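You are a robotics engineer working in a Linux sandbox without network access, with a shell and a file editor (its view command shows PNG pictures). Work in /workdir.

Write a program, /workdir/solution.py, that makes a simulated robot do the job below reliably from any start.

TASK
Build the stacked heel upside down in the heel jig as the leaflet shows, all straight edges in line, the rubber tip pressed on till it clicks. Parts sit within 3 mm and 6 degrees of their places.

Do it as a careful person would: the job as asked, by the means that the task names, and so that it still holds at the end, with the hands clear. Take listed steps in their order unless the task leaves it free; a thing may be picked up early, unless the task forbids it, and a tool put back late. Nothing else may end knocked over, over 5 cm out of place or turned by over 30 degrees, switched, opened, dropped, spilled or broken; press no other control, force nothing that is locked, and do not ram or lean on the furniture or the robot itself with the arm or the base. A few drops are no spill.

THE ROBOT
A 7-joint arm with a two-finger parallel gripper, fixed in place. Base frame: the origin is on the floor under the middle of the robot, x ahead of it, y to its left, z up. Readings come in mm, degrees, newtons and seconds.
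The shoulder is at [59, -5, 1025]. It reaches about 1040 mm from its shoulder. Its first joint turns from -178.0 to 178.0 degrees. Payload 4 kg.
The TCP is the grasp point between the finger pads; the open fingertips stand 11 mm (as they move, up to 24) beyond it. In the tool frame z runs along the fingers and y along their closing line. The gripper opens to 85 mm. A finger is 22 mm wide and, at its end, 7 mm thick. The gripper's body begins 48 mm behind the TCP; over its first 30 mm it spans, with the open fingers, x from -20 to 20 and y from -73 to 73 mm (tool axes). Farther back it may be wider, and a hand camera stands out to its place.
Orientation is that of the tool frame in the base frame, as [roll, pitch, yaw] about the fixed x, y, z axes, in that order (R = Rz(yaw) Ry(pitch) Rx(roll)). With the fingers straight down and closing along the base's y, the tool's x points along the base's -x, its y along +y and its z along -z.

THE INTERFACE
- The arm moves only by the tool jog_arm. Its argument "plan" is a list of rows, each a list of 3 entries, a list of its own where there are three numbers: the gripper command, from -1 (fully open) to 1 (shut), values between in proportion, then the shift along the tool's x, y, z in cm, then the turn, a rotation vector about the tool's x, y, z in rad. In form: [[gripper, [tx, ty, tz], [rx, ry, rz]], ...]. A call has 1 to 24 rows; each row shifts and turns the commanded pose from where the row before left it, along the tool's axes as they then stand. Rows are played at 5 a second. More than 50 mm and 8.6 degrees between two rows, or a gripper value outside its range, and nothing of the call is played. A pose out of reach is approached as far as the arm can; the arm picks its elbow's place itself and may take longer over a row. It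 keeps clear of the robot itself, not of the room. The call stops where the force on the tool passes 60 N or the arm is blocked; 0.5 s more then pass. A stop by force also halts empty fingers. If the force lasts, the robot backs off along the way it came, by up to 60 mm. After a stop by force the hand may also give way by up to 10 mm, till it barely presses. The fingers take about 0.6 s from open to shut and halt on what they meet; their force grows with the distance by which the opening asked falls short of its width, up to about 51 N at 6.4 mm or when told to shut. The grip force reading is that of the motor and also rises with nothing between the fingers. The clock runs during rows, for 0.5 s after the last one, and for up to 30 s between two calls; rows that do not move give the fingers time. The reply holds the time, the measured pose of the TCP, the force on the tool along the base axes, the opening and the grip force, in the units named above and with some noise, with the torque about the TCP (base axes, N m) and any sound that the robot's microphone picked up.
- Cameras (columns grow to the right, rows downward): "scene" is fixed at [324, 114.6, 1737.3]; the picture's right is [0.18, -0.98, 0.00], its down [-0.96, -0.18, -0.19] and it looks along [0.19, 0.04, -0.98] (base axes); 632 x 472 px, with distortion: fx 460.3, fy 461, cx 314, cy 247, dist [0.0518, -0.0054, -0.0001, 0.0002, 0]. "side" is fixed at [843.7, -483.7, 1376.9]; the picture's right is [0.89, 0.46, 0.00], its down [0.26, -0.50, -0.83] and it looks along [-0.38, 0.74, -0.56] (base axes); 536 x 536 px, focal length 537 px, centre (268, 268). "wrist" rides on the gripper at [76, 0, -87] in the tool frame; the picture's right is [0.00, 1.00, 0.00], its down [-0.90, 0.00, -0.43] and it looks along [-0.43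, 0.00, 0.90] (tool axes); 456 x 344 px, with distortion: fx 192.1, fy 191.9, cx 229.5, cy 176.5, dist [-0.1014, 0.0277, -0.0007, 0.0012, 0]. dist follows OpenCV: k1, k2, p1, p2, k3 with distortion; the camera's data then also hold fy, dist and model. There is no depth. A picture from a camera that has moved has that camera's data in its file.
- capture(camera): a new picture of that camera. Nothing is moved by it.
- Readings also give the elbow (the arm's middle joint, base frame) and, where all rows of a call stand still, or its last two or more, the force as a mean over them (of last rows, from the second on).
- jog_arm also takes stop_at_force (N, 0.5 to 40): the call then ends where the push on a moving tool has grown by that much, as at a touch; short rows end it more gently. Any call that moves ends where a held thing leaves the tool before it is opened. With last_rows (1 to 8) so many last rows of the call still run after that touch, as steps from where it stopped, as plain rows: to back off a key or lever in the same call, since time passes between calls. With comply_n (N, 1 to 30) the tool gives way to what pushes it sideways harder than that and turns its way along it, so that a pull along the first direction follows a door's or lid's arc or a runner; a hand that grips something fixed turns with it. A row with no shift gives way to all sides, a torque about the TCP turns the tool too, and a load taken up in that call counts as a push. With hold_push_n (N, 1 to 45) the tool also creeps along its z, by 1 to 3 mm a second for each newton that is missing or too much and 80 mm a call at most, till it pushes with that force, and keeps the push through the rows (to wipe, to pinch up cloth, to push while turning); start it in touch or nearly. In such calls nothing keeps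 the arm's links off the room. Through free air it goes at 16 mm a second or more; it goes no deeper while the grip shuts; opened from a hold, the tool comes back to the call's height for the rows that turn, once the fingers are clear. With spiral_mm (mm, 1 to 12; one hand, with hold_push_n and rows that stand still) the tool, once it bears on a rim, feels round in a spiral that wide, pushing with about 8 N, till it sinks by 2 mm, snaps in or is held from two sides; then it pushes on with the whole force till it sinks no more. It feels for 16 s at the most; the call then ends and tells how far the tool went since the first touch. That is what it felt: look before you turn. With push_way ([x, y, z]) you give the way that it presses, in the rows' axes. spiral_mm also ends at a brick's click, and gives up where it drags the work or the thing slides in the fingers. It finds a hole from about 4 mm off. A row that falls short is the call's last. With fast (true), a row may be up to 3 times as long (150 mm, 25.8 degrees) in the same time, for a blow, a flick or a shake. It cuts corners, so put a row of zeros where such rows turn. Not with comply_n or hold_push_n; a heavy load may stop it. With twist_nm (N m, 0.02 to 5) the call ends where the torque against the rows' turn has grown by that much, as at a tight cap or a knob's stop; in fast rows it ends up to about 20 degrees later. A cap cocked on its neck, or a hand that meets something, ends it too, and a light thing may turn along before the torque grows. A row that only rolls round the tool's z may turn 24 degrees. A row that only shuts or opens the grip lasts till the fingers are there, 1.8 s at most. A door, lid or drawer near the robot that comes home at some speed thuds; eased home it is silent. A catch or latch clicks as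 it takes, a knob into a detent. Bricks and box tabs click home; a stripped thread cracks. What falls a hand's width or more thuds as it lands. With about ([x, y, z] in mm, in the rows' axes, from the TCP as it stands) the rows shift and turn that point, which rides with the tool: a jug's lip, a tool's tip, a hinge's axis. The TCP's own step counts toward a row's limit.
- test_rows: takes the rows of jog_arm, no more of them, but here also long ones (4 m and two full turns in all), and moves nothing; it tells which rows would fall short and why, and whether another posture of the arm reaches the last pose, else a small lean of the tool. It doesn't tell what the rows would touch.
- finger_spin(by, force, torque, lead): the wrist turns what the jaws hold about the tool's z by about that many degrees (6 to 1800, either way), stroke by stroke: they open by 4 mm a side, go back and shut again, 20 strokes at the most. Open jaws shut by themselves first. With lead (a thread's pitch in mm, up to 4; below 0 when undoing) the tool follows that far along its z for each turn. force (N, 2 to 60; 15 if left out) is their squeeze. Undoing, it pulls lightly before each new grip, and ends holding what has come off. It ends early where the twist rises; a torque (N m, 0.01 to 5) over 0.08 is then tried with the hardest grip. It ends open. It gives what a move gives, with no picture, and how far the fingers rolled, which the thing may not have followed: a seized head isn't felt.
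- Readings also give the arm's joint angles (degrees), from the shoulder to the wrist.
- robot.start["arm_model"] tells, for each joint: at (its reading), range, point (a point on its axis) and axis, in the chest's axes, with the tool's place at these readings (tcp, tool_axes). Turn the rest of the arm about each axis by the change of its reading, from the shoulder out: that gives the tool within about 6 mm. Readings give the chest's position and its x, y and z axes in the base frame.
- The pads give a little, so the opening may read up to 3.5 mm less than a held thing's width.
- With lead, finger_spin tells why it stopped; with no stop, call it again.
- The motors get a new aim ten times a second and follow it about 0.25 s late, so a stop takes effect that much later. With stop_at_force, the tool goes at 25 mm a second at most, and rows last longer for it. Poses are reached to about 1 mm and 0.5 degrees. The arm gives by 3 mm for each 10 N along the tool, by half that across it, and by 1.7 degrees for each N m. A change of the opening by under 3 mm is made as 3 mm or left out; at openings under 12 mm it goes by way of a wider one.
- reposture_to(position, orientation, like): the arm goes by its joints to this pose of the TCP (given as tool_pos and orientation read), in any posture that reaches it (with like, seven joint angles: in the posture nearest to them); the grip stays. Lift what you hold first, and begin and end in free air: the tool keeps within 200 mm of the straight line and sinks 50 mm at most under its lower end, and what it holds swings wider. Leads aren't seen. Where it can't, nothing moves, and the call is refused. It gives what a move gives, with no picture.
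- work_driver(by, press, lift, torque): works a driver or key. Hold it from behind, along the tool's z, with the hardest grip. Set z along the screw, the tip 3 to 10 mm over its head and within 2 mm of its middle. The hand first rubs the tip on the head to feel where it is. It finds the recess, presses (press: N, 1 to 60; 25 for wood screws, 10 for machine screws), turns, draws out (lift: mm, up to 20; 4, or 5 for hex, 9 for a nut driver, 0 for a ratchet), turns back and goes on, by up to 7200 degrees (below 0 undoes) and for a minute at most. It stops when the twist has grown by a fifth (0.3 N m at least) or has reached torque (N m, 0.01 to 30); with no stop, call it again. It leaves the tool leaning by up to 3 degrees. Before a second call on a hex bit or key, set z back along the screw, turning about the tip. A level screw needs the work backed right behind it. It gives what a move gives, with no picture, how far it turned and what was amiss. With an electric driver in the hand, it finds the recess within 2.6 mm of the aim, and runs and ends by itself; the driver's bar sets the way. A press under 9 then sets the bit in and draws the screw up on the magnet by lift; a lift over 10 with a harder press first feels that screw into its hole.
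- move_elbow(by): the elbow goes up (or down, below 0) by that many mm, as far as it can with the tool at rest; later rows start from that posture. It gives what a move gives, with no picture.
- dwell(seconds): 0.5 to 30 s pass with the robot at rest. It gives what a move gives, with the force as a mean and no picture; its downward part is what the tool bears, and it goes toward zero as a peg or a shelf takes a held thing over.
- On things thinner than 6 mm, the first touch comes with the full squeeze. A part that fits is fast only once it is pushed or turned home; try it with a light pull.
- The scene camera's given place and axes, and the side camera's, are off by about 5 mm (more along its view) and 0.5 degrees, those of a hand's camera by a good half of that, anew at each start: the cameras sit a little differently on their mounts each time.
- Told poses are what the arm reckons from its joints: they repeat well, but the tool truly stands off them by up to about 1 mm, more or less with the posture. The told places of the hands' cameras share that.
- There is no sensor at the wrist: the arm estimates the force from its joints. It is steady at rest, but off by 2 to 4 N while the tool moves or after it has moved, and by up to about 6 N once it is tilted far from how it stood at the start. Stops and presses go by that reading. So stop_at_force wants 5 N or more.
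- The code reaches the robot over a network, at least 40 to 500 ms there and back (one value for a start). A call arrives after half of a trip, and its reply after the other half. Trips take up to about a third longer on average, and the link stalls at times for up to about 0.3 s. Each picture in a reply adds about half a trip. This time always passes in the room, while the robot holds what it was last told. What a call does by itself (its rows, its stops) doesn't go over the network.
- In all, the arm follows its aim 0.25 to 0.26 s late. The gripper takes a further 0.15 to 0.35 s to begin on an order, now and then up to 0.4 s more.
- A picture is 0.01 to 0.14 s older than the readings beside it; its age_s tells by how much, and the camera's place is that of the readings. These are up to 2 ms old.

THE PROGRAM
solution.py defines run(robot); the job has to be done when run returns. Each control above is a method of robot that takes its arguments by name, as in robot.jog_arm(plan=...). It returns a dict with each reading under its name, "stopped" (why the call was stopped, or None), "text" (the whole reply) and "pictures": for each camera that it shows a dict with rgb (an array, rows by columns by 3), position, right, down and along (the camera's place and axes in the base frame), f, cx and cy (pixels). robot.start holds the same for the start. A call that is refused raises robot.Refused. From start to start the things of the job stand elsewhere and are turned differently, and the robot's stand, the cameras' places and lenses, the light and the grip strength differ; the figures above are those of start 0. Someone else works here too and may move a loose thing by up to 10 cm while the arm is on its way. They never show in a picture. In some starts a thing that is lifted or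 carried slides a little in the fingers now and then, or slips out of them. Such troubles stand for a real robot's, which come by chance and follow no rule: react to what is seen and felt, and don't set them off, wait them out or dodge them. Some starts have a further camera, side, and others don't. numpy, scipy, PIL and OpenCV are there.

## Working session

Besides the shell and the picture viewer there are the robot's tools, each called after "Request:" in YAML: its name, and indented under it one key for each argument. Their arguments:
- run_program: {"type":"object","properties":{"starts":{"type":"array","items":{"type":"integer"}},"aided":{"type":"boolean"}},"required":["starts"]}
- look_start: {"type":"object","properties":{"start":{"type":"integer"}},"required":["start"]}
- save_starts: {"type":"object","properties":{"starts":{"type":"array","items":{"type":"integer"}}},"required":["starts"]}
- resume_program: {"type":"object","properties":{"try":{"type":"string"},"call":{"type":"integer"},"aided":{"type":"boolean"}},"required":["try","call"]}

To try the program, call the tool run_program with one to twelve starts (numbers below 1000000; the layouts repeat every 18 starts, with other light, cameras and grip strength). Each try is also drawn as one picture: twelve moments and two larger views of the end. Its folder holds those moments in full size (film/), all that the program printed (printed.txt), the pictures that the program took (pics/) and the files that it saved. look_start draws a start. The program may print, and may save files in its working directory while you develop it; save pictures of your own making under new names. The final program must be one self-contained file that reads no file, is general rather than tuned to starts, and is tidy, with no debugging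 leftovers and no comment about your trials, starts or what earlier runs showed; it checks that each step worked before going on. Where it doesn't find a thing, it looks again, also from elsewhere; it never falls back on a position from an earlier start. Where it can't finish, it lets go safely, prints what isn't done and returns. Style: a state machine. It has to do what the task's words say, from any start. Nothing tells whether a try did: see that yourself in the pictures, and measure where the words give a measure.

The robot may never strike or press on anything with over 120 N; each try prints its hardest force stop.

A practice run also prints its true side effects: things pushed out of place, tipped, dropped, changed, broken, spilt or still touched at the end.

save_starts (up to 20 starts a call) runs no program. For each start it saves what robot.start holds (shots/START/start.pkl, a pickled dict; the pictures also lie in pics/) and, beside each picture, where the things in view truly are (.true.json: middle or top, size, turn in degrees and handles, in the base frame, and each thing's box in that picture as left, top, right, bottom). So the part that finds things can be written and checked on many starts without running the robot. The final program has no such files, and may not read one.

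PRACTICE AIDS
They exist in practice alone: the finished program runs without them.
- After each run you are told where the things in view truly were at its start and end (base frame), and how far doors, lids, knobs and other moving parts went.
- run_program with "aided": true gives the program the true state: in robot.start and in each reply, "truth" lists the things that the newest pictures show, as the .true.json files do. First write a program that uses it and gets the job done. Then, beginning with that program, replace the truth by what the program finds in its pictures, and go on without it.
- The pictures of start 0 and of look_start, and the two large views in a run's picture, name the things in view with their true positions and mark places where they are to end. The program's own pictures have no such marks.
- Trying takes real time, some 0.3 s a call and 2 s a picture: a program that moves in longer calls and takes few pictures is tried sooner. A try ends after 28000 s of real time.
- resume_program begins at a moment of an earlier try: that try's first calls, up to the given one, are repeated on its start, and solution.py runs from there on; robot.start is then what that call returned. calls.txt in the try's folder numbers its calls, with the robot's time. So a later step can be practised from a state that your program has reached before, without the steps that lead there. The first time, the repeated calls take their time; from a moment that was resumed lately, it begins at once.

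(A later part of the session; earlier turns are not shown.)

```bash
cd /workdir && cat src/d_bench.py src/z_dev.py
```

```text
# ------------------------------------------------------------------ the bench and where to grip

SMALL_THING, TALL_THING, LEANING_SLOPE = 32.0, 275.0, 2.0
MARGINS = (8.0, 4.5, 2.5)
HOVER, STAND_BACK = 62.0, 60.0


def disc(radius):
    return cv2.getStructuringElement(cv2.MORPH_ELLIPSE, (2 * round(radius) + 1,) * 2)


def jig_blocks():
    return (box_polygon(EAR_END, EAR_HALF), EAR_TOP + 3), (box_polygon(*PLATE_HALF), PLATE_TOP)


class Bench:
    """What is known of the bench: its height, the jig, the loose parts and other things on it."""

    def __init__(self, level, jig):
        self.level, self.jig = level, jig
        self.grid = Grid(jig[:3, 3], 480, 1.5)
        self.loose = {}
        self.built = []
        self.bare = self.clutter = None

    def off_jig(self, grid):
        x, y, _ = np.moveaxis(np.abs(apply(inv(self.jig), grid.points(self.level))), -1, 0)
        return (x > PLATE_HALF[0] + 10) | (y > PLATE_HALF[1] + 10)

    def survey(self, view, parts):
        """Finds the bare bench, the loose parts on it and how high everything else may stand."""
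        grid, cell = self.grid, self.grid.cell
        points = grid.points(self.level)
        white = bench_colour(view, Grid(self.jig[:3, 3], 250, 4), self.level)
        colours = cv2.GaussianBlur(log_colour(view.colours(points)) - white, (0, 0), 1.2)
        light = colours[..., 2]
        smooth = cv2.morphologyEx(light, cv2.MORPH_GRADIENT, disc(2)) < 0.11
        plain = (np.abs(colours[..., :2]) < 0.04).all(2) & (np.abs(light + 0.2) < 0.4) & smooth
        plain = cv2.morphologyEx(np.uint8(plain & view.shows(points)), cv2.MORPH_OPEN, disc(2))
        labels = ndimage.label(plain)[0]
        near_jig = np.linalg.norm(grid.xy - self.jig[:2, 3], axis=2) < 130
        bare = np.uint8(labels == np.bincount(labels[near_jig], minlength=2)[1:].argmax() + 1)
        top = cv2.morphologyEx(bare, cv2.MORPH_CLOSE, disc(50 / cell))

        coarse = Grid(self.jig[:3, 3], 480, 2.5)
        reach = self.look_up(cv2.dilate(top, disc(30 / cell)), coarse.xy) > 0
        self.loose = find_parts(view, parts, coarse, reach & self.off_jig(coarse), self.level)

        known = np.zeros_like(bare)
        for pose, polygon, height in self.blocks():
            for z in (0, height):
                grid.fill(known, self.seen_at(view, pose, z), polygon, 1)
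        own = cv2.dilate(known, disc(9 / cell))
        bare |= own
        things = cv2.morphologyEx(1 - bare, cv2.MORPH_OPEN, disc(3))
        dark = np.uint8((light < -0.75) | ~view.shows(points))
        floor = cv2.morphologyEx(dark, cv2.MORPH_OPEN, disc(25 / cell))
        things &= 1 - cv2.dilate(floor, disc(12 / cell))
        large = cv2.morphologyEx(things, cv2.MORPH_OPEN, disc(24 / cell))
        labels = ndimage.label(things)[0]
        large = np.uint8(np.isin(labels, labels[large > 0]))
        large = cv2.morphologyEx(large, cv2.MORPH_CLOSE, disc(45 / cell))
        large = cv2.morphologyEx(large, cv2.MORPH_OPEN, disc(24 / cell))
        things |= large & (1 - own)
        slope = ndimage.distance_transform_edt(large) * cell * LEANING_SLOPE
        self.clutter = np.float32(things * np.minimum(SMALL_THING + slope, TALL_THING))
        self.bare = (bare > 0) & (floor == 0)

    def seen_at(self, view, pose, height):
        """Where on the bench a thing shows that stands so high over this pose."""
        return shifted(pose, (pose[:3, 3] - view.eye) * height / (view.eye[2] - self.level - height))

    def blocks(self, without=None):
        """The pose, outline and height of the things of the job."""
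        blocks = [(self.jig, polygon, height) for polygon, height in jig_blocks()]
        for part, pose in self.loose.items():
            if part is not without:
                blocks.append((pose, heel_polygon(part.width), pose[2, 3] - self.level + part.height))
                if part is SEAT:
                    blocks.append((pose, box_polygon(PIN_X + 4, 4), PIN_TOP))
        if self.built:
            blocks.append((self.jig, heel_polygon(SEAT.width), POCKET_FLOOR + PIN_TOP))
        return sorted(blocks, key=lambda block: block[2])

    def relief(self, without=None):
        """The heights over the bench, with everything widened by each of the margins."""
        heights = np.zeros_like(self.clutter)
        for pose, polygon, height in self.blocks(without):
            self.grid.fill(heights, pose, polygon, float(height))
        heights = np.maximum(heights, self.clutter)
        return [cv2.dilate(heights, disc(margin / self.grid.cell)) for margin in MARGINS]

    def look_up(self, image, points):
        cells = np.clip(np.round(self.grid.cells(points)), 0, len(image) - 1).astype(int)
        return image[cells[..., 1], cells[..., 0]]

    def headroom(self, heights, points):
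        """How far these points stay over whatever stands on the bench."""
        under = self.look_up(heights, points)
        return np.min(points[..., 2] - self.level - under, where=under > 0, initial=np.inf)

    def shift(self, by):
        self.grid.corner = self.grid.corner + by[:2]
        self.grid.xy = self.grid.xy + by[:2]
        self.level += by[2]
        self.loose = {part: shifted(pose, by) for part, pose in self.loose.items()}


@dataclass(frozen=True)
class Grasp:
    """A way to hold a part: the tool's turn and lean against it, and the play of the fingers."""
    part: Part
    turn: float
    lean: float
    play: float

    def span(self):
        """The middle and the width of the part between the pads."""
        rim = along_polygon(heel_polygon(self.part.width), 0.5, corner_gap=0)[0]
        along, across = heading(self.turn)[:2], heading(self.turn + 90)[:2]
        reach = rim @ across
        contacts = [rim[np.abs(reach - end) < 0.4].mean(0) for end in (reach.min(), reach.max())]
        middle = along * np.mean(contacts @ along) + across * (reach.min() + reach.max()) / 2
        return middle, np.ptp(reach)

    @property
    def width(self):
        return self.span()[1]

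    @property
    def opening(self):
        return min(self.width + self.play, FULL_OPENING)

    def tool(self, pose):
        """The tool's pose on a part at `pose`. The seat is held above the pocket's rim."""
        middle, width = self.span()
        tool = tool_pose([*middle, 0], self.turn, self.lean)
        clear = PLATE_TOP - POCKET_FLOOR + 2 if self.part is SEAT and not self.lean else 0.8
        tool[:2, 3] -= tool[:2, 2] * finger_reach(width) - tool[:2, 0] * min(self.lean / 5, 6)
        return pose @ raised(tool, clear + finger_drop(tool, width))

    def hover(self, pose):
        return raised(self.tool(pose), HOVER)


def grasp_cost(grasp, pose, bench, relief, arm):
    """Infinite where the hand can't get there. Also tells whether it can go on to the jig."""
    tool = grasp.tool(pose)
    if not (arm.reaches(tool, 4) and arm.reaches(raised(tool, HOVER + 20), 4)):
        return np.inf, False
    points = apply(tool, hand_points(grasp.opening))
    points[:, 2] -= points[:, 2].min() - pose[2, 3]
    clear = [bench.headroom(heights, points) > 0 for heights in relief]
    if not any(clear):
        return np.inf, False
    over_jig = raised(grasp.tool(bench.jig), 100)
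    direct = not grasp.lean and arm.reaches(over_jig, 4)
    cost = ((0, 1.5, 5)[clear.index(True)] + (12 - grasp.play) / 3 + grasp.lean / 10
            + {90: 0, 0: 0.8}.get(grasp.turn % 180, 4) + 8 * (not direct)
            + max(0, abs(arm.roll(tool)) - 120) / 50 + max(0, abs(arm.roll(over_jig)) - 120) / 50
            + 2 * (not arm.reaches(shifted(over_jig, -STAND_BACK * over_jig[:3, 0]))))
    return cost, direct


def plan_grasp(part, pose, bench, arm, favourite=None):
    """The best grasp, and whether it also serves to put the part into the jig."""
    relief, options = bench.relief(without=part), []
    for turn, lean, play in itertools.product(range(0, 360, 45), range(0, 50, 8), (12, 6)):
        grasp = Grasp(part, turn, lean, play)
        cost, direct = grasp_cost(grasp, pose, bench, relief, arm)
        options.append((cost - 1.5 * (grasp == favourite), grasp, direct))
    cost, grasp, direct = min(options, key=lambda option: option[0])
    return (grasp, direct) if np.isfinite(cost) else (None, False)


def free_spot(part, pose, held, bench, arm):
    """Where to set down a held part so that it can be gripped anew from straight above."""
    relief = bench.relief(without=part)
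    room = ndimage.distance_transform_edt(bench.bare & (relief[-1] == 0)) * bench.grid.cell
    spots = bench.grid.xy[::10, ::10].reshape(-1, 2)
    room = bench.look_up(room, spots)
    radius = np.linalg.norm(spots - arm.shoulder[:2], axis=1)
    merit = (np.minimum(room, 70) - np.linalg.norm(spots - pose[:2, 3], axis=1) / 20
             - np.maximum(radius - 620, 0))
    tool = pose @ inv(held)
    grip_turn = yaw_of(tool) - yaw_of(pose)
    for index in np.argsort(-merit)[:150]:
        bearing = np.degrees(np.arctan2(*(spots[index] - arm.shoulder[:2])[::-1]))
        for roll in np.clip(arm.roll(tool), -110, 110) + np.array([0, -40, 40]):
            spot = make_pose([*spots[index], bench.level], (0, 0, bearing + roll - grip_turn))
            there = spot @ inv(held)
            if (room[index] > 42 and arm.reaches(there, 6) and arm.reaches(raised(there, 90), 6)
                    and bench.headroom(relief[0], apply(there, hand_points(FULL_OPENING))) > 0
                    and plan_grasp(part, spot, bench, arm)[1]):
                return spot
    return None


import pickle
np.set_printoptions(suppress=True, precision=2)
_run, _LOG, _print = run, [], print
_ARM = []; _PURE = []
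MOST_TROUBLES = 6
def print(*a):
    _print(f"[{_ARM[0].reading['time']:.0f} p{len(_LOG)-1}]" if _ARM else "", *a)
_init = Arm.__init__
def _new_init(self, robot):
    _init(self, robot); _ARM.append(self); _PURE.append(self.aim); jog = robot.jog_arm
    def spy(plan, **k):
        for _, t, r in plan: _PURE[0] = _PURE[0] @ twist(np.r_[np.array(t) * 10, np.degrees(r)])
        return jog(plan=plan, **k)
    robot.jog_arm = spy
Arm.__init__ = _new_init
_take = Arm.take
def _new_take(self, reply):
    extra = {k: str(v)[:90] for k, v in reply.items() if k not in ('tool_pos','orientation','contact_force','moment','opening','grasp_force','time','stopped','text','truth','pictures','joint angles','elbow','mean force',"joints allow a turn about the tool's z of",'chest position','chest axes') and 'changed by as much' not in str(v)}
    if extra: print("   !", extra, reply['tool_pos'], reply['opening'], reply['joint angles'])
    _take(self, reply)
Arm.take = _new_take
_JOB = []
_jinit = Job.__init__
def _new_jinit(self, robot):
    _jinit(self, robot); _JOB.append(self)
Job.__init__ = _new_jinit
def _picture(self, camera):
    self.rest()
    r = self.robot.capture(camera=camera)
    if self.reading['time'] > 1100: raise SystemExit("too long")
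    import inspect
    j = _JOB[0]
    _LOG.append(dict(pic=r["pictures"][camera], camera=camera, state={k: v for k, v in self.reading.items() if k != 'pictures'}, truth=r.get("truth"),
        tag=[f.function for f in inspect.stack()[1:4] if f.function not in ('look', 'run')][0], mount=j.mount, aim=self.aim, pure=_PURE[0], held=j.held, pins=j.pins,
        built=len(j.bench.built) if j.bench else 0, level=j.bench and j.bench.level, jig=j.bench and j.bench.jig,
        loose=j.bench and {p.width: q for p, q in j.bench.loose.items()}))
    return r["pictures"][camera]
Arm.picture = _picture
def run(robot):
    try:
        _run(robot)
    finally:
        pickle.dump(_LOG, open("log.pkl", "wb"))
```

```bash
cd /workdir && cat src/e_job.py
```

```text
# ------------------------------------------------------------------ the job

CALIBRATION_VIEWS = (           # the tool's roll, its stand back from the jig, its height over it
    (0, 60, 150), (-70, 0, 95), (-140, 50, 95), (-35, 75, 85), (70, 0, 150), (140, 10, 95),
    (60, 70, 95))
HOPS = [(0, 0), (0, 0)] + [radius * heading(angle)[:2] for radius, angles in
                           ((1.2, (90, 270, 0, 180)), (1.8, (45, 225, 135, 315)),
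                            (2.6, range(0, 360, 45))) for angle in angles]
LEVEL_SLIDE, ANY_SLIDE = (3, 3, 0, 0, 0, 3), (3, 3, 1.5, 2, 2, 3)
MOST_TROUBLES = 25


class State(Enum):
    SURVEY = auto()
    CALIBRATE = auto()
    LOCATE = auto()
    PICK = auto()
    SHIFT = auto()
    PLACE = auto()
    VERIFY = auto()
    PRESS = auto()
    RECOVER = auto()
    DONE = auto()
    GIVE_UP = auto()


class Job:
    def __init__(self, robot):
        self.arm = Arm(robot)
        self.bench = None
        self.camera_places = []         # of the hand's camera, in the tool frame
        self.mount = None               # the error of the hand's camera
        self.scene_shift = np.zeros(3)  # and that of the scene camera
        self.pins = None                # the pose of the seat in the jig
        self.grasp, self.direct = None, False
        self.held = None                # the pose of the held part in the tool frame
        self.park_side = -1

    @property
    def to_build(self):
        return LEAFLET_ORDER[len(self.bench.built) if self.bench else 0:]

    @property
    def part(self):
        return self.to_build[0]

    # ---- looking and moving

    def look(self):
        """A view of the hand's camera. Its told place is steadier than the reading of the tool."""
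        view = View(self.arm.picture("wrist"), self.mount)
        self.camera_places.append(inv(self.arm.pose) @ view.told)
        first, *_ = places = self.camera_places[:len(CALIBRATION_VIEWS)]
        camera = first @ twist(np.mean([untwist(inv(first) @ each) for each in places], 0))
        view.tool, view.opening = view.told @ inv(camera), self.arm.opening
        return view

    def travel(self, target):
        """Goes to the target: up, over whatever stands in the way, and down."""
        arm, points = self.arm, hand_points(max(self.arm.opening, self.arm.opening_asked))
        if self.held is not None:
            points = np.vstack([points, apply(self.held, part_points(self.part))])
        path = arm.arc_to(target)
        heights = self.bench.relief(self.part if self.held is not None else None)[0]
        cruise = max(pose[2, 3] + 12 - min(self.bench.headroom(heights, apply(pose, points)),
                                           apply(pose, points)[:, 2].min() - self.bench.level - 8)
                     for pose in path)
        path = [raised(pose, max(0, cruise - pose[2, 3])) for pose in path]
        if path[0][2, 3] > arm.aim[2, 3] + 2:
            arm.move(path[0])
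        arm.follow(path)
        if path[-1][2, 3] > target[2, 3]:
            arm.move(target)

    def park(self):
        """Takes the arm to the side of what the scene camera looks at."""
        arm, view = self.arm, View(self.arm.robot.start["pictures"]["scene"])
        middle = view.eye + view.pose[:3, 2] * (BENCH_HEIGHT - view.eye[2]) / view.pose[2, 2]
        middle = self.bench.jig[:3, 3] if self.bench else middle
        bearing = np.degrees(np.arctan2(*(middle - arm.shoulder)[1::-1])) + 80 * self.park_side
        roll = np.clip(arm.reading["joint angles"][6], -90, 90)
        target = tool_pose(arm.shoulder + 400 * heading(bearing), bearing + roll)
        if self.bench:
            self.travel(target)
        else:
            arm.follow(arm.arc_to(target))

    def track(self, view, part, pose, reach):
        """The fit of the part near the pose at which it was last known."""
        shape = PartShape(part)
        return refine(view, shape, search(view, shape, pose, reach, range(-8, 9, 4)))

    def update_loose(self, view):
        """Takes the poses of the part and its neighbours from a close view."""
        bench, centre = self.bench, self.bench.loose[self.part]
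        white = bench_colour(view, Grid(centre[:3, 3], 150, 4), bench.level)
        for part, pose in list(bench.loose.items()):
            if gap(pose, centre) < 110:
                fit = self.track(view, part, pose, 12)
                if likeness(view, part, fit, white) > 0.08:
                    bench.loose[part] = fit.pose
                elif part is self.part:
                    del bench.loose[part]
        if self.part not in bench.loose:
            grid = Grid(centre[:3, 3], 170, 1.5)
            bench.loose.update(find_parts(view, self.to_build, grid, bench.off_jig(grid), bench.level))

    def measure_held(self, view):
        """Follows the part if it has slid in the fingers."""
        part, guess = self.part, view.tool @ self.held
        shape = PartShape(part)
        fit = refine(view, shape, guess, LEVEL_SLIDE)
        free = refine(view, shape, guess, ANY_SLIDE)
        if free.support < 0.7:
            other = refine(view, shape, search(view, shape, guess, 12, range(-12, 13, 4)), ANY_SLIDE)
            free = max(free, other, key=lambda each: each.support)
        slide = untwist(inv(guess) @ free.pose)
        print("held", untwist(inv(guess) @ fit.pose).round(2)[[0, 1, 5]], round(fit.support, 2), "free", slide, round(free.support, 2))  # DEV
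        if (abs(slide[2]) > 1.5 or np.hypot(*slide[3:5]) > 2) and free.support > fit.support:
            fit = free
        if fit.support < 0.5:
            raise Trouble("the part no longer lies in the fingers as it was gripped")
        self.held = inv(view.tool) @ fit.pose
        view.cover(apply(fit.pose, part_points(part)))

    def stack_height(self, count):
        """The height of the top of the first parts over the seat's underside."""
        return sum(part.height for part in LEAFLET_ORDER[:count])

    def measure_stack(self, view, count):
        """Measures the first parts in the jig. Tells whether the last of them is in its place."""
        part, below = LEAFLET_ORDER[count - 1], self.stack_height(count - 1)
        shape, guess = PartShape(part, threaded=True), raised(self.pins, below)
        fit = refine(view, shape, search(view, shape, guess, 3, (-3, 0, 3)))
        pins = raised(fit.pose, -below)
        print("top", untwist(inv(self.pins) @ pins).round(2), round(fit.support, 2))  # DEV
        if fit.support < 0.5 or gap(pins, self.bench.jig) > 4:
            return False
        if part is not TIP:
            fit = refine(view, PinShape(below + part.height), pins, (0.7, 0.7, 0, 0, 0, 1.0),
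                         gates=(1.5, 1.2, 1.0))
            print("pins", untwist(inv(pins) @ fit.pose).round(2), round(fit.support, 2))  # DEV
            pins = fit.pose
        self.pins = pins
        return True

    def stand_back(self, pose):
        """The pose from which the hand's camera looks down on what is under `pose`."""
        way = heading(yaw_of(pose))
        backs = [shifted(pose, -back * way) for back in np.linspace(STAND_BACK, 0, 7)]
        return next((each for each in backs if self.arm.reaches(each)), pose)

    def over_jig(self):
        """The tool's pose with the held part clear over the pins."""
        return raised(self.pins, PIN_TOP + 14) @ inv(self.held)

    def held_height(self):
        return (self.arm.pose @ self.held)[2, 3] - self.pins[2, 3]

    def line_up(self, goal):
        """Brings the held part to the goal, as the hand's camera sees it."""
        self.arm.move(goal @ inv(self.held))
        for _ in range(3):
            view = self.look()
            self.measure_held(view)
            error = goal @ inv(view.tool @ self.held)
            off = np.abs(untwist(inv(goal) @ error @ goal)).max()
            print("line", untwist(inv(goal) @ view.tool @ self.held))  # DEV
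            if off > 0.2:
                self.arm.move(error @ self.arm.aim)
            if off < 1.2:
                return

    def let_go(self):
        self.held = None
        self.arm.open_to(self.grasp.opening)
        self.arm.rest()

    # ---- states

    def survey(self):
        """Finds the jig, the parts and the obstacles in the scene camera's picture."""
        self.park()
        view = View(self.arm.picture("scene"))
        view.pose = shifted(view.told, self.scene_shift)
        if self.bench is None:
            jig = find_jig(view, Grid(view.eye, 850, 3), BENCH_HEIGHT)
            if jig is None:
                self.park_side *= -1
                raise Trouble("the jig is not in sight")
            self.bench = Bench(BENCH_HEIGHT, jig)
        self.bench.survey(view, self.to_build)
        if self.mount is None:
            return State.CALIBRATE
        if self.part not in self.bench.loose:
            self.park_side *= -1
            raise Trouble(f"the {self.part.name} is not in sight")
        return State.LOCATE

    def calibrate(self):
        """Views the jig from several sides and feels for its floor, to true up both cameras."""
        arm, bench, shape = self.arm, self.bench, JigShape()
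        jig, views, poses = bench.jig, [], []
        bearing = arm.wrist(jig)[1]
        arm.open_to(FULL_OPENING)
        for roll, back, height in CALIBRATION_VIEWS:
            over = tool_pose(jig[:3, 3] + [0, 0, PLATE_TOP + height], bearing + roll)
            target = shifted(over, -back * heading(bearing + roll))
            self.travel(target if arm.reaches(target) else over)
            view = self.look()
            fit = refine(view, shape, search(view, shape, jig, 10 if views else 25, (-3, 0, 3)),
                         (20, 20, 10, 0, 0, 20))
            print("jig", fit.pose[:3, 3].round(1), round(yaw_of(fit.pose), 2), round(fit.support, 2))  # DEV
            if fit.support > 0.55:
                jig = fit.pose
                views.append(view)
                poses.append(jig)
        if len(views) < 4:
            raise Trouble("the hand's camera does not make out the jig")
        arm.open_to(0.0)
        over = apply(jig, SEAT.middle + [0, 0, POCKET_FLOOR + 22 + finger_reach(0)])
        self.travel(tool_pose(over, yaw_of(arm.aim)))
        if not arm.feel_down(34):
            raise Trouble("the fingers did not feel the jig's floor")
        arm.rest()
        level = arm.fingertips - POCKET_FLOOR
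        arm.move(raised(arm.aim, 40))
        self.mount, jig = fit_mount(views, poses, level)
        print("mount", untwist(self.mount).round(2), jig[:3, 3].round(2), round(yaw_of(jig), 2))  # DEV
        self.scene_shift = jig[:3, 3] - bench.jig[:3, 3]
        bench.shift(self.scene_shift)
        bench.jig, self.pins = jig, raised(jig, POCKET_FLOOR)
        return State.LOCATE

    def locate(self):
        """Hovers over the next part until a close look bears out the planned grasp."""
        bench, part, hovering = self.bench, self.part, None
        for _ in range(5):
            if part not in bench.loose:
                raise Trouble(f"the {part.name} is not where it was seen")
            pose = bench.loose[part]
            self.grasp, self.direct = plan_grasp(part, pose, bench, self.arm, self.grasp)
            if self.grasp is None:
                raise Trouble(f"there is no room to grip the {part.name}")
            hover = self.grasp.hover(pose)
            if hovering is not None and np.abs(untwist(inv(hovering) @ hover)).max() < 15:
                return State.PICK
            self.arm.open_to(self.grasp.opening)
            self.travel(hover)
            self.update_loose(self.look())
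            hovering = hover
        raise Trouble(f"the {part.name} does not stay put")

    def pick(self):
        """Feels for the bench on both sides of the part, looks once more and grips."""
        arm, bench, part, grasp = self.arm, self.bench, self.part, self.grasp
        pose = bench.loose[part]
        arm.open_to(grasp.opening)
        arm.move(grasp.hover(pose))
        print("grasp", grasp.turn, grasp.lean, grasp.play, self.direct)  # DEV
        touched = arm.feel_down(arm.fingertips - bench.level + 4)
        arm.rest()
        ground = arm.fingertips
        print("ground", touched, round(ground - bench.level, 2))  # DEV
        if abs(ground - bench.level) > 3:
            arm.move(grasp.hover(pose))
            raise Trouble(f"the fingers did not come down beside the {part.name}")
        pose = raised(pose, ground - pose[2, 3] if touched else 0)
        arm.move(grasp.tool(pose))
        fit = self.track(self.look(), part, pose, 4)
        if fit.support < 0.55:
            arm.move(raised(arm.aim, HOVER))
            raise Trouble(f"the {part.name} is no longer between the fingers")
        pose = fit.pose
        print("pre", untwist(inv(arm.pose) @ grasp.tool(pose)).round(2))  # DEV
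        if np.abs(untwist(inv(arm.pose) @ grasp.tool(pose))).max() > 1.5:
            arm.move(grasp.tool(pose))
        if not arm.shut_on(grasp.width):
            arm.open_to(grasp.opening)
            arm.move(raised(arm.aim, HOVER))
            raise Trouble(f"the fingers closed to {arm.opening:.0f} mm, not on the {part.name}")
        view = self.look()
        fit = self.track(view, part, pose, 4)
        print("shut", arm.opening, round(grasp.width, 1), untwist(inv(pose) @ fit.pose).round(2), round(fit.support, 2))  # DEV
        self.held = inv(view.tool) @ (fit.pose if fit.support > 0.5 else pose)
        arm.move(raised(arm.aim, 25))
        return State.PLACE if self.direct else State.SHIFT

    def shift(self):
        """Sets the held part down where it can be gripped from straight above."""
        arm, bench, part = self.arm, self.bench, self.part
        spot = free_spot(part, arm.pose @ self.held, self.held, bench, arm)
        if spot is None:
            raise Trouble(f"there is no room to set down the {part.name}")
        self.travel(raised(spot, 22) @ inv(self.held))
        arm.feel_down(30)
        self.let_go()
        bench.loose[part] = spot
        arm.move(raised(arm.aim, HOVER))
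        self.grasp = None
        return State.LOCATE

    def place(self):
        """Lowers the seat into the pocket, or a lift or the tip on to the pins."""
        arm, bench, part, count = self.arm, self.bench, self.part, len(self.bench.built)
        bench.loose.pop(part, None)
        home = self.stack_height(count)
        entry = PLATE_TOP - POCKET_FLOOR if part is SEAT else PIN_TOP
        self.travel(self.stand_back(self.over_jig()))
        for hop in HOPS:
            view = self.look()
            self.measure_held(view)
            if part is SEAT:
                fit = refine(view, JigShape(), bench.jig, (1, 1, 0, 0, 0, 1))
                print("jig", untwist(inv(bench.jig) @ fit.pose).round(2), round(fit.support, 2))  # DEV
                self.pins = raised(fit.pose, POCKET_FLOOR)
            elif not self.measure_stack(view, count):
                raise Trouble("the stack is not as it was left")
            arm.move(self.over_jig())
            self.line_up(self.pins @ make_pose([*hop, entry + 3.5]))
            touched = arm.feel_down(6.5, pace=1.0, force=5.0)
            v = self.look()  # DEV
            print("entry", hop, touched, untwist(inv(self.pins) @ v.tool @ self.held), arm.reading["contact_force"])  # DEV
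            if not touched or part is TIP:
                break
            arm.move(self.over_jig())
            arm.move(self.stand_back(self.over_jig()))
        else:
            raise Trouble(f"the {part.name} does not go in")
        for _ in range(3):
            arm.feel_down(self.held_height() - home + 3, force=9.0)
            print("down", untwist(inv(self.pins) @ arm.pose @ self.held), "home", home, arm.reading["contact_force"])  # DEV
            if self.held_height() < home + 2 or part is TIP:
                break
        self.let_go()
        arm.move(raised(arm.aim, self.pins[2, 3] + PIN_TOP + 25 - arm.fingertips))
        return State.VERIFY

    def verify(self):
        """Looks whether the part just placed lies on the stack as it should."""
        self.arm.move(self.stand_back(self.arm.aim))
        part = self.part
        if not self.measure_stack(self.look(), len(self.bench.built) + 1):
            raise Trouble(f"the {part.name} is not on the stack")
        if part is TIP:
            return State.PRESS
        self.bench.built.append(part)
        print(f"The {part.name} is in place.")
        return State.LOCATE

    def press(self):
        """Presses the tip on with the shut fingers until it clicks."""
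        arm = self.arm
        arm.open_to(0.0)
        top = self.stack_height(len(LEAFLET_ORDER))
        over = apply(self.pins, (0, 0, top + 14 + finger_reach(0)))
        arm.move(tool_pose(over, yaw_of(arm.aim)))
        arm.feel_down(20)
        arm.rest()
        print("touch", arm.fingertips - self.pins[2, 3] - top, arm.reading["text"][-300:])  # DEV
        for _ in range(10):
            arm.play([raised(arm.aim, -2), raised(arm.aim, -2), raised(arm.aim, -2)])
            print("press", round(arm.fingertips - self.pins[2, 3] - top, 2), arm.reading["contact_force"], arm.clicks, [k for k in arm.reading][10:])  # DEV
            if arm.reading["contact_force"][2] > 50:
                break
        arm.move(raised(arm.aim, 45))
        self.arm.move(self.stand_back(self.arm.aim))
        self.measure_stack(self.look(), len(LEAFLET_ORDER))
        self.bench.built.append(TIP)
        return State.DONE

    def recover(self):
        """Gets the hand empty and clear of the work, for a fresh look at everything."""
        arm = self.arm
        if arm.held_width is None:
            self.held = None
        if self.held is not None:
            return State.SHIFT
        return State.SURVEY


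def run(robot):
    job, state, troubles = Job(robot), State.SURVEY, 0
    while state not in (State.DONE, State.GIVE_UP):
        try:
            state = getattr(job, state.name.lower())()
        except (Trouble, robot.Refused) as trouble:
            print(f"{state.name}: {trouble}")
            troubles += 1
            state = State.RECOVER if troubles < MOST_TROUBLES else State.GIVE_UP
    print(state.name)
```

```bash
cd /workdir && cat w/lib.py w/ed.py && ls runs && cat runs/013_start15/printed.txt | tail -60
```

```text
import sys,glob,pickle,time
exec(''.join(open(f).read() for f in sorted(glob.glob('/workdir/src/[a-y]_*.py'))))
np.set_printoptions(suppress=True,precision=2,linewidth=150)
cv2.setNumThreads(1)
PW={p.width:p for p in LEAFLET_ORDER}
def load(run): return pickle.load(open(glob.glob(f'/workdir/runs/{run}*/log.pkl')[0],'rb'))
def view(e):
    s=e['state']
    if e['camera']!='wrist': return View(e['pic'])
    return View(e['pic'],e['mount'],make_pose(s['tool_pos'],s['orientation']),s['opening'])
def draw(v,items=(),zoom=3,box=None,text=''):
    im=cv2.resize(np.clip(v.image,0,255).astype(np.uint8)[...,::-1],None,fx=zoom,fy=zoom,interpolation=cv2.INTER_CUBIC)
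    for shape,pose in items:
        pts,edges,n,w,found=match_edges(v,shape,pose,1.5)
        if not len(pts): continue
        px=v.project(apply(pose,pts)); ok=found&(abs(((px-edges)*n).sum(1))<.8)
        for q,o in zip((px+.5)*zoom-.5,ok): cv2.circle(im,tuple(np.round(q).astype(int)),1,(0,255,0) if o else (0,0,255),-1)
    if box: im=im[box[1]*zoom:box[3]*zoom,box[0]*zoom:box[2]*zoom].copy()
    cv2.putText(im,text,(5,18),0,.55,(0,255,255),1); return im
def sheet(ims,cols,f='/workdir/w/a.png'):
    ims=list(ims)
    while len(ims)%cols: ims.append(ims[0]*0)
    cv2.imwrite(f,np.vstack([np.hstack(ims[i:i+cols]) for i in range(0,len(ims),cols)]))
def tr(e,w): return [(t['centre'],t['yaw'],t['tilt']) for t in e['truth'] or [] if 'heel' in t['name'] and t['size'][0]==w]
def sub(f,*pairs):
    f='/workdir/src/'+f; s=open(f).read()
    for a,b in zip(pairs[::2],pairs[1::2]):
        assert s.count(a)==1,(f,a,s.count(a)); s=s.replace(a,b)
    open(f,'w').write(s)
def cut(f,a,b,new):
    f='/workdir/src/'+f; s=open(f).read(); assert s.count(a)==1,(a,s.count(a)); i=s.index(a); j=s.index(b,i+1) if b else len(s)
    open(f,'w').write(s[:i]+new+s[j:])
002_start0
003_start0
004_start0
005_start0
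006_start0
009_start14
010_start5
011_start14
012_start14
013_start15
[323 p56] line [ 0.75  0.21  0.35  0.13 -0.07 -0.08]
[327 p57] entry (0, 0) True [ 0.25 -0.24 58.19 -0.27  0.28 -0.07] [-0.1, -0.9, 1.4]
[330 p58] held [0.01 0.2  0.08] 0.88 free [ 0.03 -0.79 -1.19  0.39  0.1  -0.06] 0.94
[330 p58] top [ 0.07  1.02  0.    0.    0.   -0.58] 0.7
[330 p58] pins [-0.17 -0.71  0.    0.    0.   -0.08] 0.56
[333 p59] held [ 0.01 -0.09 -0.01] 0.92 free [ 0.07 -0.62 -0.71  0.72  0.14 -0.22] 0.94
[333 p59] line [ 0.9   0.47  0.23 -0.3  -0.11 -0.27]
[338 p60] entry [0.  1.2] True [-0.65  1.08 59.11  0.39 -0.03  0.24] [-1.6, -1.4, 1.4]
[341 p61] held [ 0.03  0.15 -0.06] 0.81 free [ 0.   -0.91 -1.22  0.43 -0.03 -0.04] 0.95
[341 p61] top [ 0.28  0.61  0.    0.    0.   -0.21] 0.71
[341 p61] pins [-0.14 -0.48  0.    0.    0.   -0.18] 0.48
[344 p62] held [-0.08 -0.15  0.06] 0.94 free [-0.07 -0.72 -0.79  0.58 -0.08  0.05] 0.95
[344 p62] line [ 0.28 -0.77  0.14 -0.01 -0.19  0.12]
[348 p63] entry [-0.  -1.2] True [ 0.76 -0.92 58.24  0.14  0.03 -0.15] [0.2, -1.4, 2.1]
[352 p64] held [-0.01  0.1   0.05] 0.9 free [ 0.02 -0.85 -1.14  0.47  0.02 -0.04] 0.95
[352 p64] top [0.19 0.48 0.   0.   0.   0.53] 0.69
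[352 p64] pins [-0.17 -0.62  0.    0.    0.   -0.16] 0.52
[355 p65] held [ 0.05 -0.22 -0.03] 0.9 free [ 0.07 -0.66 -0.71  0.82  0.05 -0.14] 0.92
[355 p65] line [ 0.45 -0.56 -0.24 -0.1   0.01  0.  ]
[359 p66] entry [1.2 0. ] False [ 1.15  1.27 58.96 -0.02  0.08 -0.01] [-0.9, -1.9, 4.0]
[360 p66] down [ 0.83  1.31 58.35  0.27  0.19  0.05] home 46 [-0.1, 1.0, -0.4]
[362 p66] down [ 0.42  0.09 57.74  0.27  0.09  0.15] home 46 [-0.3, 0.7, 1.0]
[363 p66] down [ 0.42  0.09 57.74  0.27  0.09  0.15] home 46 [-0.4, 0.1, 0.5]
[368 p67] top [ 0.26 -0.99  0.    0.    0.    1.82] 0.92
[368 p67] pins [-0.21 -0.01  0.    0.    0.    0.02] 0.89
[368 p67] The blue lift is in place.
[376 p68] grasp 90 0 12 True
[383 p68] ground True 0.19
[385 p69] pre [-0.7  -0.63 -0.81  0.    0.1   0.1 ]
[389 p70] shut 44.1 46.0 [ 0.92  0.94  0.    0.    0.   -0.89] 0.65
[397 p71] held [0.04 0.08 0.14] 0.61 free [-0.95 -1.89 -1.7   1.55 -0.61  1.3 ] 0.81
[397 p71] top [ 0.34  0.05  0.    0.    0.   -0.46] 0.91
[397 p71] pins [-0.2   0.02  0.    0.    0.    0.06] 0.89
[400 p72] held [-0.6   0.08 -0.56] 0.9 free [-0.62  0.43  0.46 -0.35  0.28 -0.71] 0.9
[400 p72] line [-0.23  0.07 -0.36 -0.16  0.07 -0.6 ]
[404 p73] entry (0, 0) False [ 0.34  0.12 56.46 -0.16  0.1  -0.09] [1.1, -0.9, 1.5]
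[406 p73] down [-0.08 -0.44 56.03 -0.23  0.07 -0.09] home 54 [-0.6, -1.0, -0.1]
[411 p74] top [ 0.79 -0.34  0.    0.    0.   -0.45] 0.78
[417 p74] touch 1.8809121883737134 _force: [0.6, -1.5, 1.4]
mean force: [0.65, -1.5, 1.35]
moment: [0.13, 0.14, 0.1]
opening: 0.0
grasp_force: 32.8
joint angles: [34.9, 47.8, 17.3, 73.6, -14.7, 60.5, 28.4]
elbow: [319.8, 174.0, 1306.1]
chest position: [0.1, -0.0, 1024.7]
chest axes: [[1.0, 0.0, 0.0], [0.0, 1.0, 0.0], [0.0, 0.0, 1.0]]
[418 p74] press 1.78 [-0.2, -1.9, 4.6] 0 ['joint angles', 'elbow', "joints allow a turn about the tool's z of", 'chest position', 'chest axes', 'truth', 'pictures']
[420 p74] press 1.64 [1.0, -1.2, 6.7] 0 ['joint angles', 'elbow', "joints allow a turn about the tool's z of", 'chest position', 'chest axes', 'truth', 'pictures']
[421 p74] press 1.56 [-1.5, -2.5, 11.0] 0 ['joint angles', 'elbow', "joints allow a turn about the tool's z of", 'chest position', 'chest axes', 'truth', 'pictures']
[422 p74] press 1.54 [-0.1, -1.6, 11.5] 0 ['joint angles', 'elbow', "joints allow a turn about the tool's z of", 'chest position', 'chest axes', 'truth', 'pictures']
[423 p74] press 1.46 [-1.7, -2.9, 16.3] 0 ['joint angles', 'elbow', "joints allow a turn about the tool's z of", 'chest position', 'chest axes', 'truth', 'pictures']
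[425 p74] press 1.34 [-1.5, -1.9, 18.8] 0 ['joint angles', 'elbow', "joints allow a turn about the tool's z of", 'chest position', 'chest axes', 'truth', 'pictures']
[425 p74]    ! {'heard': 'snap'} [582.4, 255.1, 840.3] 0.0 [34.8, 47.9, 17.2, 73.7, -14.6, 60.2, 28.4]
[426 p74] press 0.36 [-2.2, -1.8, 19.1] 0 ['joint angles', 'elbow', "joints allow a turn about the tool's z of", 'chest position', 'chest axes', 'heard', 'truth', 'pictures']
[427 p74] press 0.36 [-2.4, -2.5, 25.2] 0 ['joint angles', 'elbow', "joints allow a turn about the tool's z of", 'chest position', 'chest axes', 'truth', 'pictures']
[428 p74] press 0.24 [-4.7, -2.2, 25.5] 0 ['joint angles', 'elbow', "joints allow a turn about the tool's z of", 'chest position', 'chest axes', 'truth', 'pictures']
[430 p74] press 0.26 [-5.5, -3.6, 28.3] 0 ['joint angles', 'elbow', "joints allow a turn about the tool's z of", 'chest position', 'chest axes', 'truth', 'pictures']
[433 p75] top [-0.54 -0.42  0.    0.    0.    0.92] 0.87
[433 p75] DONE
```

View /workdir/runs/013_start15/film.png

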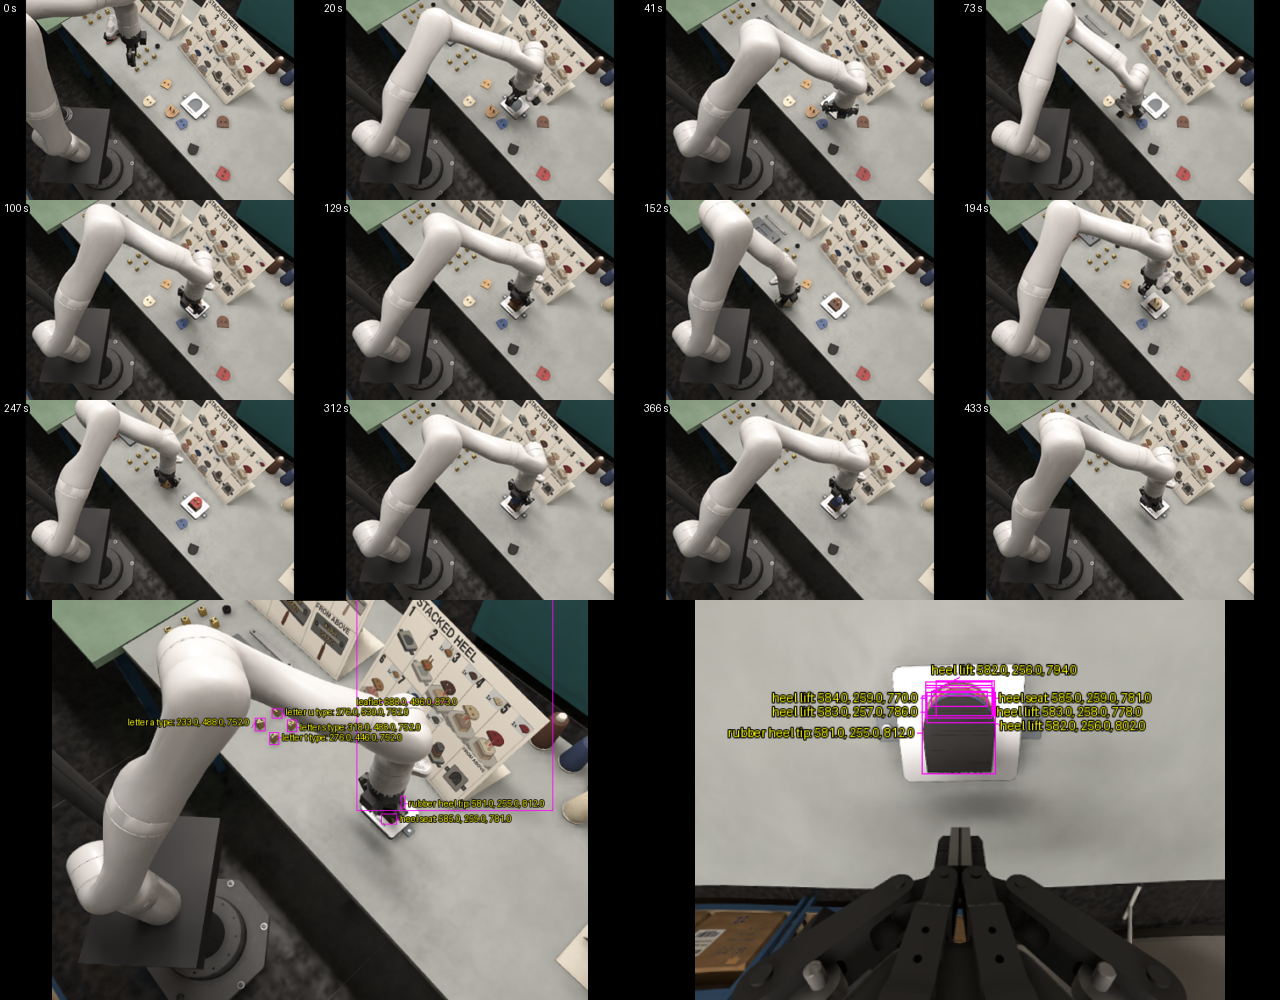

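```bash
cd /workdir && grep -l spiral runs/*/calls.txt; grep -c . runs/*/calls.txt; cut -c1-150 runs/013_start15/printed.txt | head -130
```

```text
runs/002_start0/calls.txt:2
runs/003_start0/calls.txt:87
runs/004_start0/calls.txt:110
runs/005_start0/calls.txt:126
runs/006_start0/calls.txt:242
runs/009_start14/calls.txt:1730
runs/010_start5/calls.txt:115
runs/011_start14/calls.txt:46
runs/012_start14/calls.txt:291
runs/013_start15/calls.txt:366
[16 p1] jig [575.6 253.6 729.3] -44.95 0.97
[20 p2] jig [577.6 258.3 729.3] -45.0 0.94
[24 p3] jig [583.1 258.1 729.4] -44.96 0.91
[29 p4] jig [575.6 256.1 729.5] -44.98 0.93
[34 p5] jig [579.5 249.3 728.3] -45.13 0.88
[38 p6] jig [584.5 252.  728.4] -45.02 0.93
[42 p7] jig [578.6 250.  729.3] -44.9 0.97
[50 p7] mount [  0.68  -0.25 -11.39  -0.16   0.15   0.03] [580.16 254.32 739.64] -44.94
[62 p8] grasp 90 0 12 True
[68 p8] ground True 0.26
[70 p9] pre [-0.29 -0.54  0.11 -0.   -0.1   0.18]
[74 p10] shut 58.1 58.0 [-0.1  -0.02  0.    0.    0.    0.04] 0.78
[83 p11] held [-0.02  0.21 -0.2 ] 0.75 free [ 0.07 -0.23 -0.74  0.36 -0.12 -0.24] 0.76
[83 p11] jig [-0.09  0.08  0.    0.    0.    0.05] 0.97
[86 p12] held [ 0.1  -0.12 -0.13] 0.78 free [ 0.11 -0.37 -0.59  0.34 -0.07 -0.16] 0.76
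[86 p12] line [ 0.19  0.02 -0.53 -0.08  0.03 -0.34]
[90 p13] entry (0, 0) False [-0.09 -0.31  2.77 -0.08  0.04  0.16] [-1.4, -1.2, 1.3]
[92 p13] down [-0.15  0.38  0.54  0.09  0.04  0.18] home 0 [-2.6, -3.3, 8.9]
[98 p14] top [0.29 1.17 0.   0.   0.   0.36] 0.66
[98 p14] pins [-0.04 -0.13  0.    0.    0.   -0.21] 0.56
[98 p14] The heel seat is in place.
[104 p15] grasp 90 0 12 True
[111 p15] ground True 0.37
[113 p16] pre [-0.06  0.05 -0.04  0.1  -0.    0.17]
[117 p17] shut 56.2 56.0 [ 0.12 -0.01  0.    0.    0.    0.04] 0.84
[122 p18] held [ 0.14 -0.03 -0.08] 0.88 free [ 0.03 -0.81 -1.19 -0.21 -0.08  0.02] 0.9
[122 p18] top [-0.15  0.42  0.    0.    0.   -0.03] 0.64
[122 p18] pins [ 0.27 -0.2   0.    0.    0.    0.01] 0.59
[125 p19] held [ 0.07  0.14 -0.1 ] 0.83 free [-0.05 -0.49 -0.91  0.05  0.19 -0.01] 0.86
[125 p19] line [ 0.74  0.68  0.79 -0.23 -0.04 -0.1 ]
[129 p20] entry (0, 0) False [-0.26  0.16 55.06 -0.21 -0.03 -0.1 ] [-0.6, -0.2, 1.5]
[133 p20] down [-0.4   0.43 14.42  0.47 -0.16 -0.1 ] home 14 [-1.0, -2.5, 6.1]
[139 p21] top [-0.34  0.71  0.    0.    0.   -0.13] 0.97
[139 p21] pins [-0.   -0.39  0.    0.    0.    0.02] 0.81
[139 p21] The brown lift is in place.
[145 p22] grasp 0 0 12 True
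[151 p22] ground True 0.61
[153 p23] pre [ 0.87 -0.22 -0.77 -0.2   0.1   0.12]
[158 p24] shut 56.2 56.0 [-0.04 -0.28  0.    0.    0.    0.37] 0.77
[166 p25] held [ 0.04 -0.11 -0.28] 0.83 free [-0.65  0.09 -1.13  0.12 -0.22 -0.34] 0.91
[166 p25] top [ 0.32  0.13  0.    0.    0.   -1.71] 0.65
[166 p25] pins [ 0.03 -0.2   0.    0.    0.    0.15] 0.49
[170 p26] held [0.18 0.14 0.08] 0.93 free [-0.5   0.25 -1.01 -0.16 -0.05 -0.13] 0.96
[170 p26] line [ 1.04  0.32 -0.29 -0.02  0.16  0.07]
[174 p27] entry (0, 0) True [-0.21  0.32 58.45 -0.02  0.19  0.09] [-0.1, -0.7, 0.6]
[177 p28] held [-0.18 -0.22  0.06] 0.8 free [-0.89  0.04 -1.09  0.08 -0.34 -0.05] 0.89
[177 p28] top [ 1.17 -0.46  0.    0.    0.    1.56] 0.58
[177 p28] pins [-0.35  0.06  0.    0.    0.    0.06] 0.54
[180 p29] held [ 0.14  0.26 -0.27] 0.93 free [-0.54  0.38 -1.04 -0.25 -0.05 -0.19] 0.96
[180 p29] line [ 1.06  0.69 -0.01 -0.07 -0.02 -0.41]
[184 p30] entry (0, 0) False [-0.55  0.24 55.61 -0.07 -0.    0.1 ] [0.4, -0.5, 2.1]
[188 p30] down [-0.64  0.48 22.89 -0.03  0.07  0.12] home 22 [-0.7, 0.4, 6.7]
[194 p31] top [-0.27  1.32  0.    0.    0.   -1.69] 0.76
[194 p31] pins [-0.05 -0.43  0.    0.    0.    0.08] 0.51
[194 p31] The cream lift is in place.
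[201 p32] grasp 90 0 12 True
[208 p32] ground True 0.41
[210 p33] pre [ 0.33  0.37 -0.78  0.    0.   -0.14]
[214 p34] shut 51.9 52.0 [-0.14  0.15  0.    0.    0.   -0.16] 0.87
[220 p35] held [-0.01  0.18  0.1 ] 0.86 free [-0.02 -0.7  -1.1   0.21 -0.21  0.3 ] 0.94
[220 p35] top [-0.41 -0.6   0.    0.    0.    1.18] 0.85
[220 p35] pins [-0.3   0.24  0.    0.    0.   -0.02] 0.37
[223 p36] held [ 0.1  -0.03  0.2 ] 0.87 free [-0.02 -0.86 -1.12 -0.05 -0.1   0.14] 0.9
[223 p36] line [ 0.33  0.15  0.13 -0.24  0.1   0.36]
[227 p37] entry (0, 0) False [-0.08  0.08 55.13  0.14 -0.25 -0.16] [0.6, 0.6, 0.8]
[231 p37] down [-0.12  0.36 30.6   0.39  0.09 -0.19] home 30 [-0.5, -2.2, 5.9]
[236 p38] top [ 0.01  0.04  0.    0.    0.   -0.21] 0.89
[236 p38] pins [-0.33 -0.02  0.    0.    0.   -0.01] 0.81
[236 p38] The red lift is in place.
[242 p39] grasp 90 0 12 True
[248 p39] ground True 0.35
[251 p40] pre [ 0.04  0.24 -0.99  0.   -0.    0.33]
[255 p41] shut 49.9 50.0 [ 0.04 -0.02  0.    0.    0.   -0.08] 0.9
[260 p42] held [-0.    0.16  0.41] 0.93 free [ 0.04 -0.24 -0.53  0.34  0.22  0.21] 0.93
[260 p42] top [0.26 0.06 0.   0.   0.   0.04] 0.88
[260 p42] pins [-0.28  0.04  0.    0.    0.    0.06] 0.81
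[263 p43] held [0.01 0.03 0.08] 0.95 free [-0.01 -0.17 -0.31  0.33  0.21 -0.04] 0.93
[263 p43] line [ 0.43 -0.14  0.36  0.13 -0.28 -0.31]
[268 p44] entry (0, 0) True [-0.24  0.42 57.69 -0.25  0.06  0.2 ] [0.9, -1.3, 0.9]
[271 p45] held [ 0.02 -0.05 -0.16] 0.95 free [ 0.04 -0.4  -0.49  0.37  0.03 -0.22] 0.95
[271 p45] top [ 0.29 -0.05  0.    0.    0.   -0.06] 0.89
[271 p45] pins [-0.2   0.08  0.    0.    0.    0.03] 0.74
[274 p46] held [-0.02  0.03  0.08] 0.94 free [-0.03 -0.23 -0.4   0.25  0.14 -0.04] 0.94
[274 p46] line [0.32 0.3  0.28 0.13 0.13 0.15]
[278 p47] entry (0, 0) False [ 0.39 -0.19 55.17 -0.25 -0.25  0.15] [0.7, -0.7, 0.7]
[281 p47] down [-0.26 -0.05 38.04 -0.08 -0.15  0.17] home 38 [-1.4, -0.8, 5.9]
[287 p48] top [-0.02  1.32  0.    0.    0.   -2.11] 0.71
[287 p48] pins [-0.08 -0.16  0.    0.    0.   -0.14] 0.33
[287 p48] The tan lift is in place.
[291 p49] grasp 90 0 12 True
[298 p49] ground True 0.53
[300 p50] pre [ 0.07 -0.28 -1.82  0.    0.   -0.26]
[305 p51] shut 48.0 48.0 [ 0.77 -0.61  0.    0.    0.   -0.58] 0.93
[309 p52] held [-0.15  0.29  0.32] 0.89 free [-0.15 -0.68 -1.15  0.49 -0.02  0.32] 0.92
[309 p52] top [-0.05 -1.05  0.    0.    0.    2.35] 0.82
[309 p52] pins [ 0.04  0.1   0.    0.    0.   -0.03] 0.86
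[312 p53] held [-0.09 -0.2   0.12] 0.94 free [-0.02 -0.68 -0.78  0.74 -0.13  0.08] 0.96
[312 p53] line [ 0.01 -0.4   0.37  0.04 -0.    0.14]
[316 p54] entry (0, 0) True [-0.23  0.8  58.98  0.03 -0.    0.13] [1.2, -1.3, 2.7]
[319 p55] held [-0.01  0.19  0.02] 0.85 free [ 0.04 -0.8  -1.19  0.52 -0.16  0.03] 0.96
[319 p55] top [ 0.22  0.98  0.    0.    0.   -1.34] 0.78
[319 p55] pins [-0.03 -0.76  0.    0.    0.   -0.16] 0.63
[323 p56] held [ 0.09 -0.18 -0.16] 0.92 free [ 0.1  -0.56 -0.6   0.93  0.   -0.15] 0.93
[323 p56] line [ 0.75  0.21  0.35  0.13 -0.07 -0.08]
[327 p57] entry (0, 0) True [ 0.25 -0.24 58.19 -0.27  0.28 -0.07] [-0.1, -0.9, 1.4]
[330 p58] held [0.01 0.2  0.08] 0.88 free [ 0.03 -0.79 -1.19  0.39  0.1  -0.06] 0.94
[330 p58] top [ 0.07  1.02  0.    0.    0.   -0.58] 0.7
[330 p58] pins [-0.17 -0.71  0.    0.    0.   -0.08] 0.56
[333 p59] held [ 0.01 -0.09 -0.01] 0.92 free [ 0.07 -0.62 -0.71  0.72  0.14 -0.22] 0.94
[333 p59] line [ 0.9   0.47  0.23 -0.3  -0.11 -0.27]
[338 p60] entry [0.  1.2] True [-0.65  1.08 59.11  0.39 -0.03  0.24] [-1.6, -1.4, 1.4]
[341 p61] held [ 0.03  0.15 -0.06] 0.81 free [ 0.   -0.91 -1.22  0.43 -0.03 -0.04] 0.95
[341 p61] top [ 0.28  0.61  0.    0.    0.   -0.21] 0.71
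[341 p61] pins [-0.14 -0.48  0.    0.    0.   -0.18] 0.48
[344 p62] held [-0.08 -0.15  0.06] 0.94 free [-0.07 -0.72 -0.79  0.58 -0.08  0.05] 0.95
[344 p62] line [ 0.28 -0.77  0.14 -0.01 -0.19  0.12]
[348 p63] entry [-0.  -1.2] True [ 0.76 -0.92 58.24  0.14  0.03 -0.15] [0.2, -1.4, 2.1]
[352 p64] held [-0.01  0.1   0.05] 0.9 free [ 0.02 -0.85 -1.14  0.47  0.02 -0.04] 0.95
[352 p64] top [0.19 0.48 0.   0.   0.   0.53] 0.69
[352 p64] pins [-0.17 -0.62  0.    0.    0.   -0.16] 0.52
[355 p65] held [ 0.05 -0.22 -0.03] 0.9 free [ 0.07 -0.66 -0.71  0.82  0.05 -0.14] 0.92
[355 p65] line [ 0.45 -0.56 -0.24 -0.1   0.01  0.  ]
[359 p66] entry [1.2 0. ] False [ 1.15  1.27 58.96 -0.02  0.08 -0.01] [-0.9, -1.9, 4.0]
[360 p66] down [ 0.83  1.31 58.35  0.27  0.19  0.05] home 46 [-0.1, 1.0, -0.4]
[362 p66] down [ 0.42  0.09 57.74  0.27  0.09  0.15] home 46 [-0.3, 0.7, 1.0]
[363 p66] down [ 0.42  0.09 57.74  0.27  0.09  0.15] home 46 [-0.4, 0.1, 0.5]
[368 p67] top [ 0.26 -0.99  0.    0.    0.    1.82] 0.92
[368 p67] pins [-0.21 -0.01  0.    0.    0.    0.02] 0.89
[368 p67] The blue lift is in place.
[376 p68] grasp 90 0 12 True
```

```bash
cd /workdir && tail -75 runs/013_start15/calls.txt | cut -c1-220 | head -50; ls w
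```

```text
292 348.3 s dwell
293 348.4 s capture
294 349.3 s jog_arm
295 350.4 s jog_arm
296 351.6 s dwell
297 351.7 s capture
298 352.8 s jog_arm
299 353.6 s jog_arm
300 354.7 s dwell
301 354.8 s capture
302 355.8 s jog_arm
303 357.8 s jog_arm
304 358.9 s dwell
305 359.0 s capture
306 360.3 s jog_arm
307 361.6 s jog_arm
308 362.9 s jog_arm
309 364.1 s jog_arm
310 365.2 s dwell
311 366.1 s jog_arm
312 367.1 s jog_arm
313 368.2 s dwell
314 368.3 s capture
315 369.3 s jog_arm
316 374.2 s jog_arm
317 375.3 s dwell
318 375.4 s capture
319 376.5 s jog_arm
320 381.6 s jog_arm
321 382.7 s dwell
322 383.5 s jog_arm
323 384.6 s dwell
324 384.8 s capture
325 386.6 s jog_arm
326 387.7 s dwell
327 388.8 s dwell
328 388.9 s capture
329 389.8 s jog_arm
330 390.6 s jog_arm
331 395.4 s jog_arm
332 396.6 s dwell
333 396.7 s capture
334 397.9 s jog_arm
335 398.8 s jog_arm
336 399.9 s dwell
337 400.0 s capture
338 400.9 s jog_arm
339 402.9 s jog_arm
340 404.0 s dwell
341 404.1 s capture
a.png
a.py
b.png
ba.py
col0.pkl
col29.pkl
cols.pkl
ed.py
exlib.py
exp1.py
geo.py
l.png
lib.py
m.py
m0.png
m1.png
m2.png
m2.py
o1
o2
q0.pkl
s.png
t1.py
t2.py
t3.py
t4.py
x.py
```

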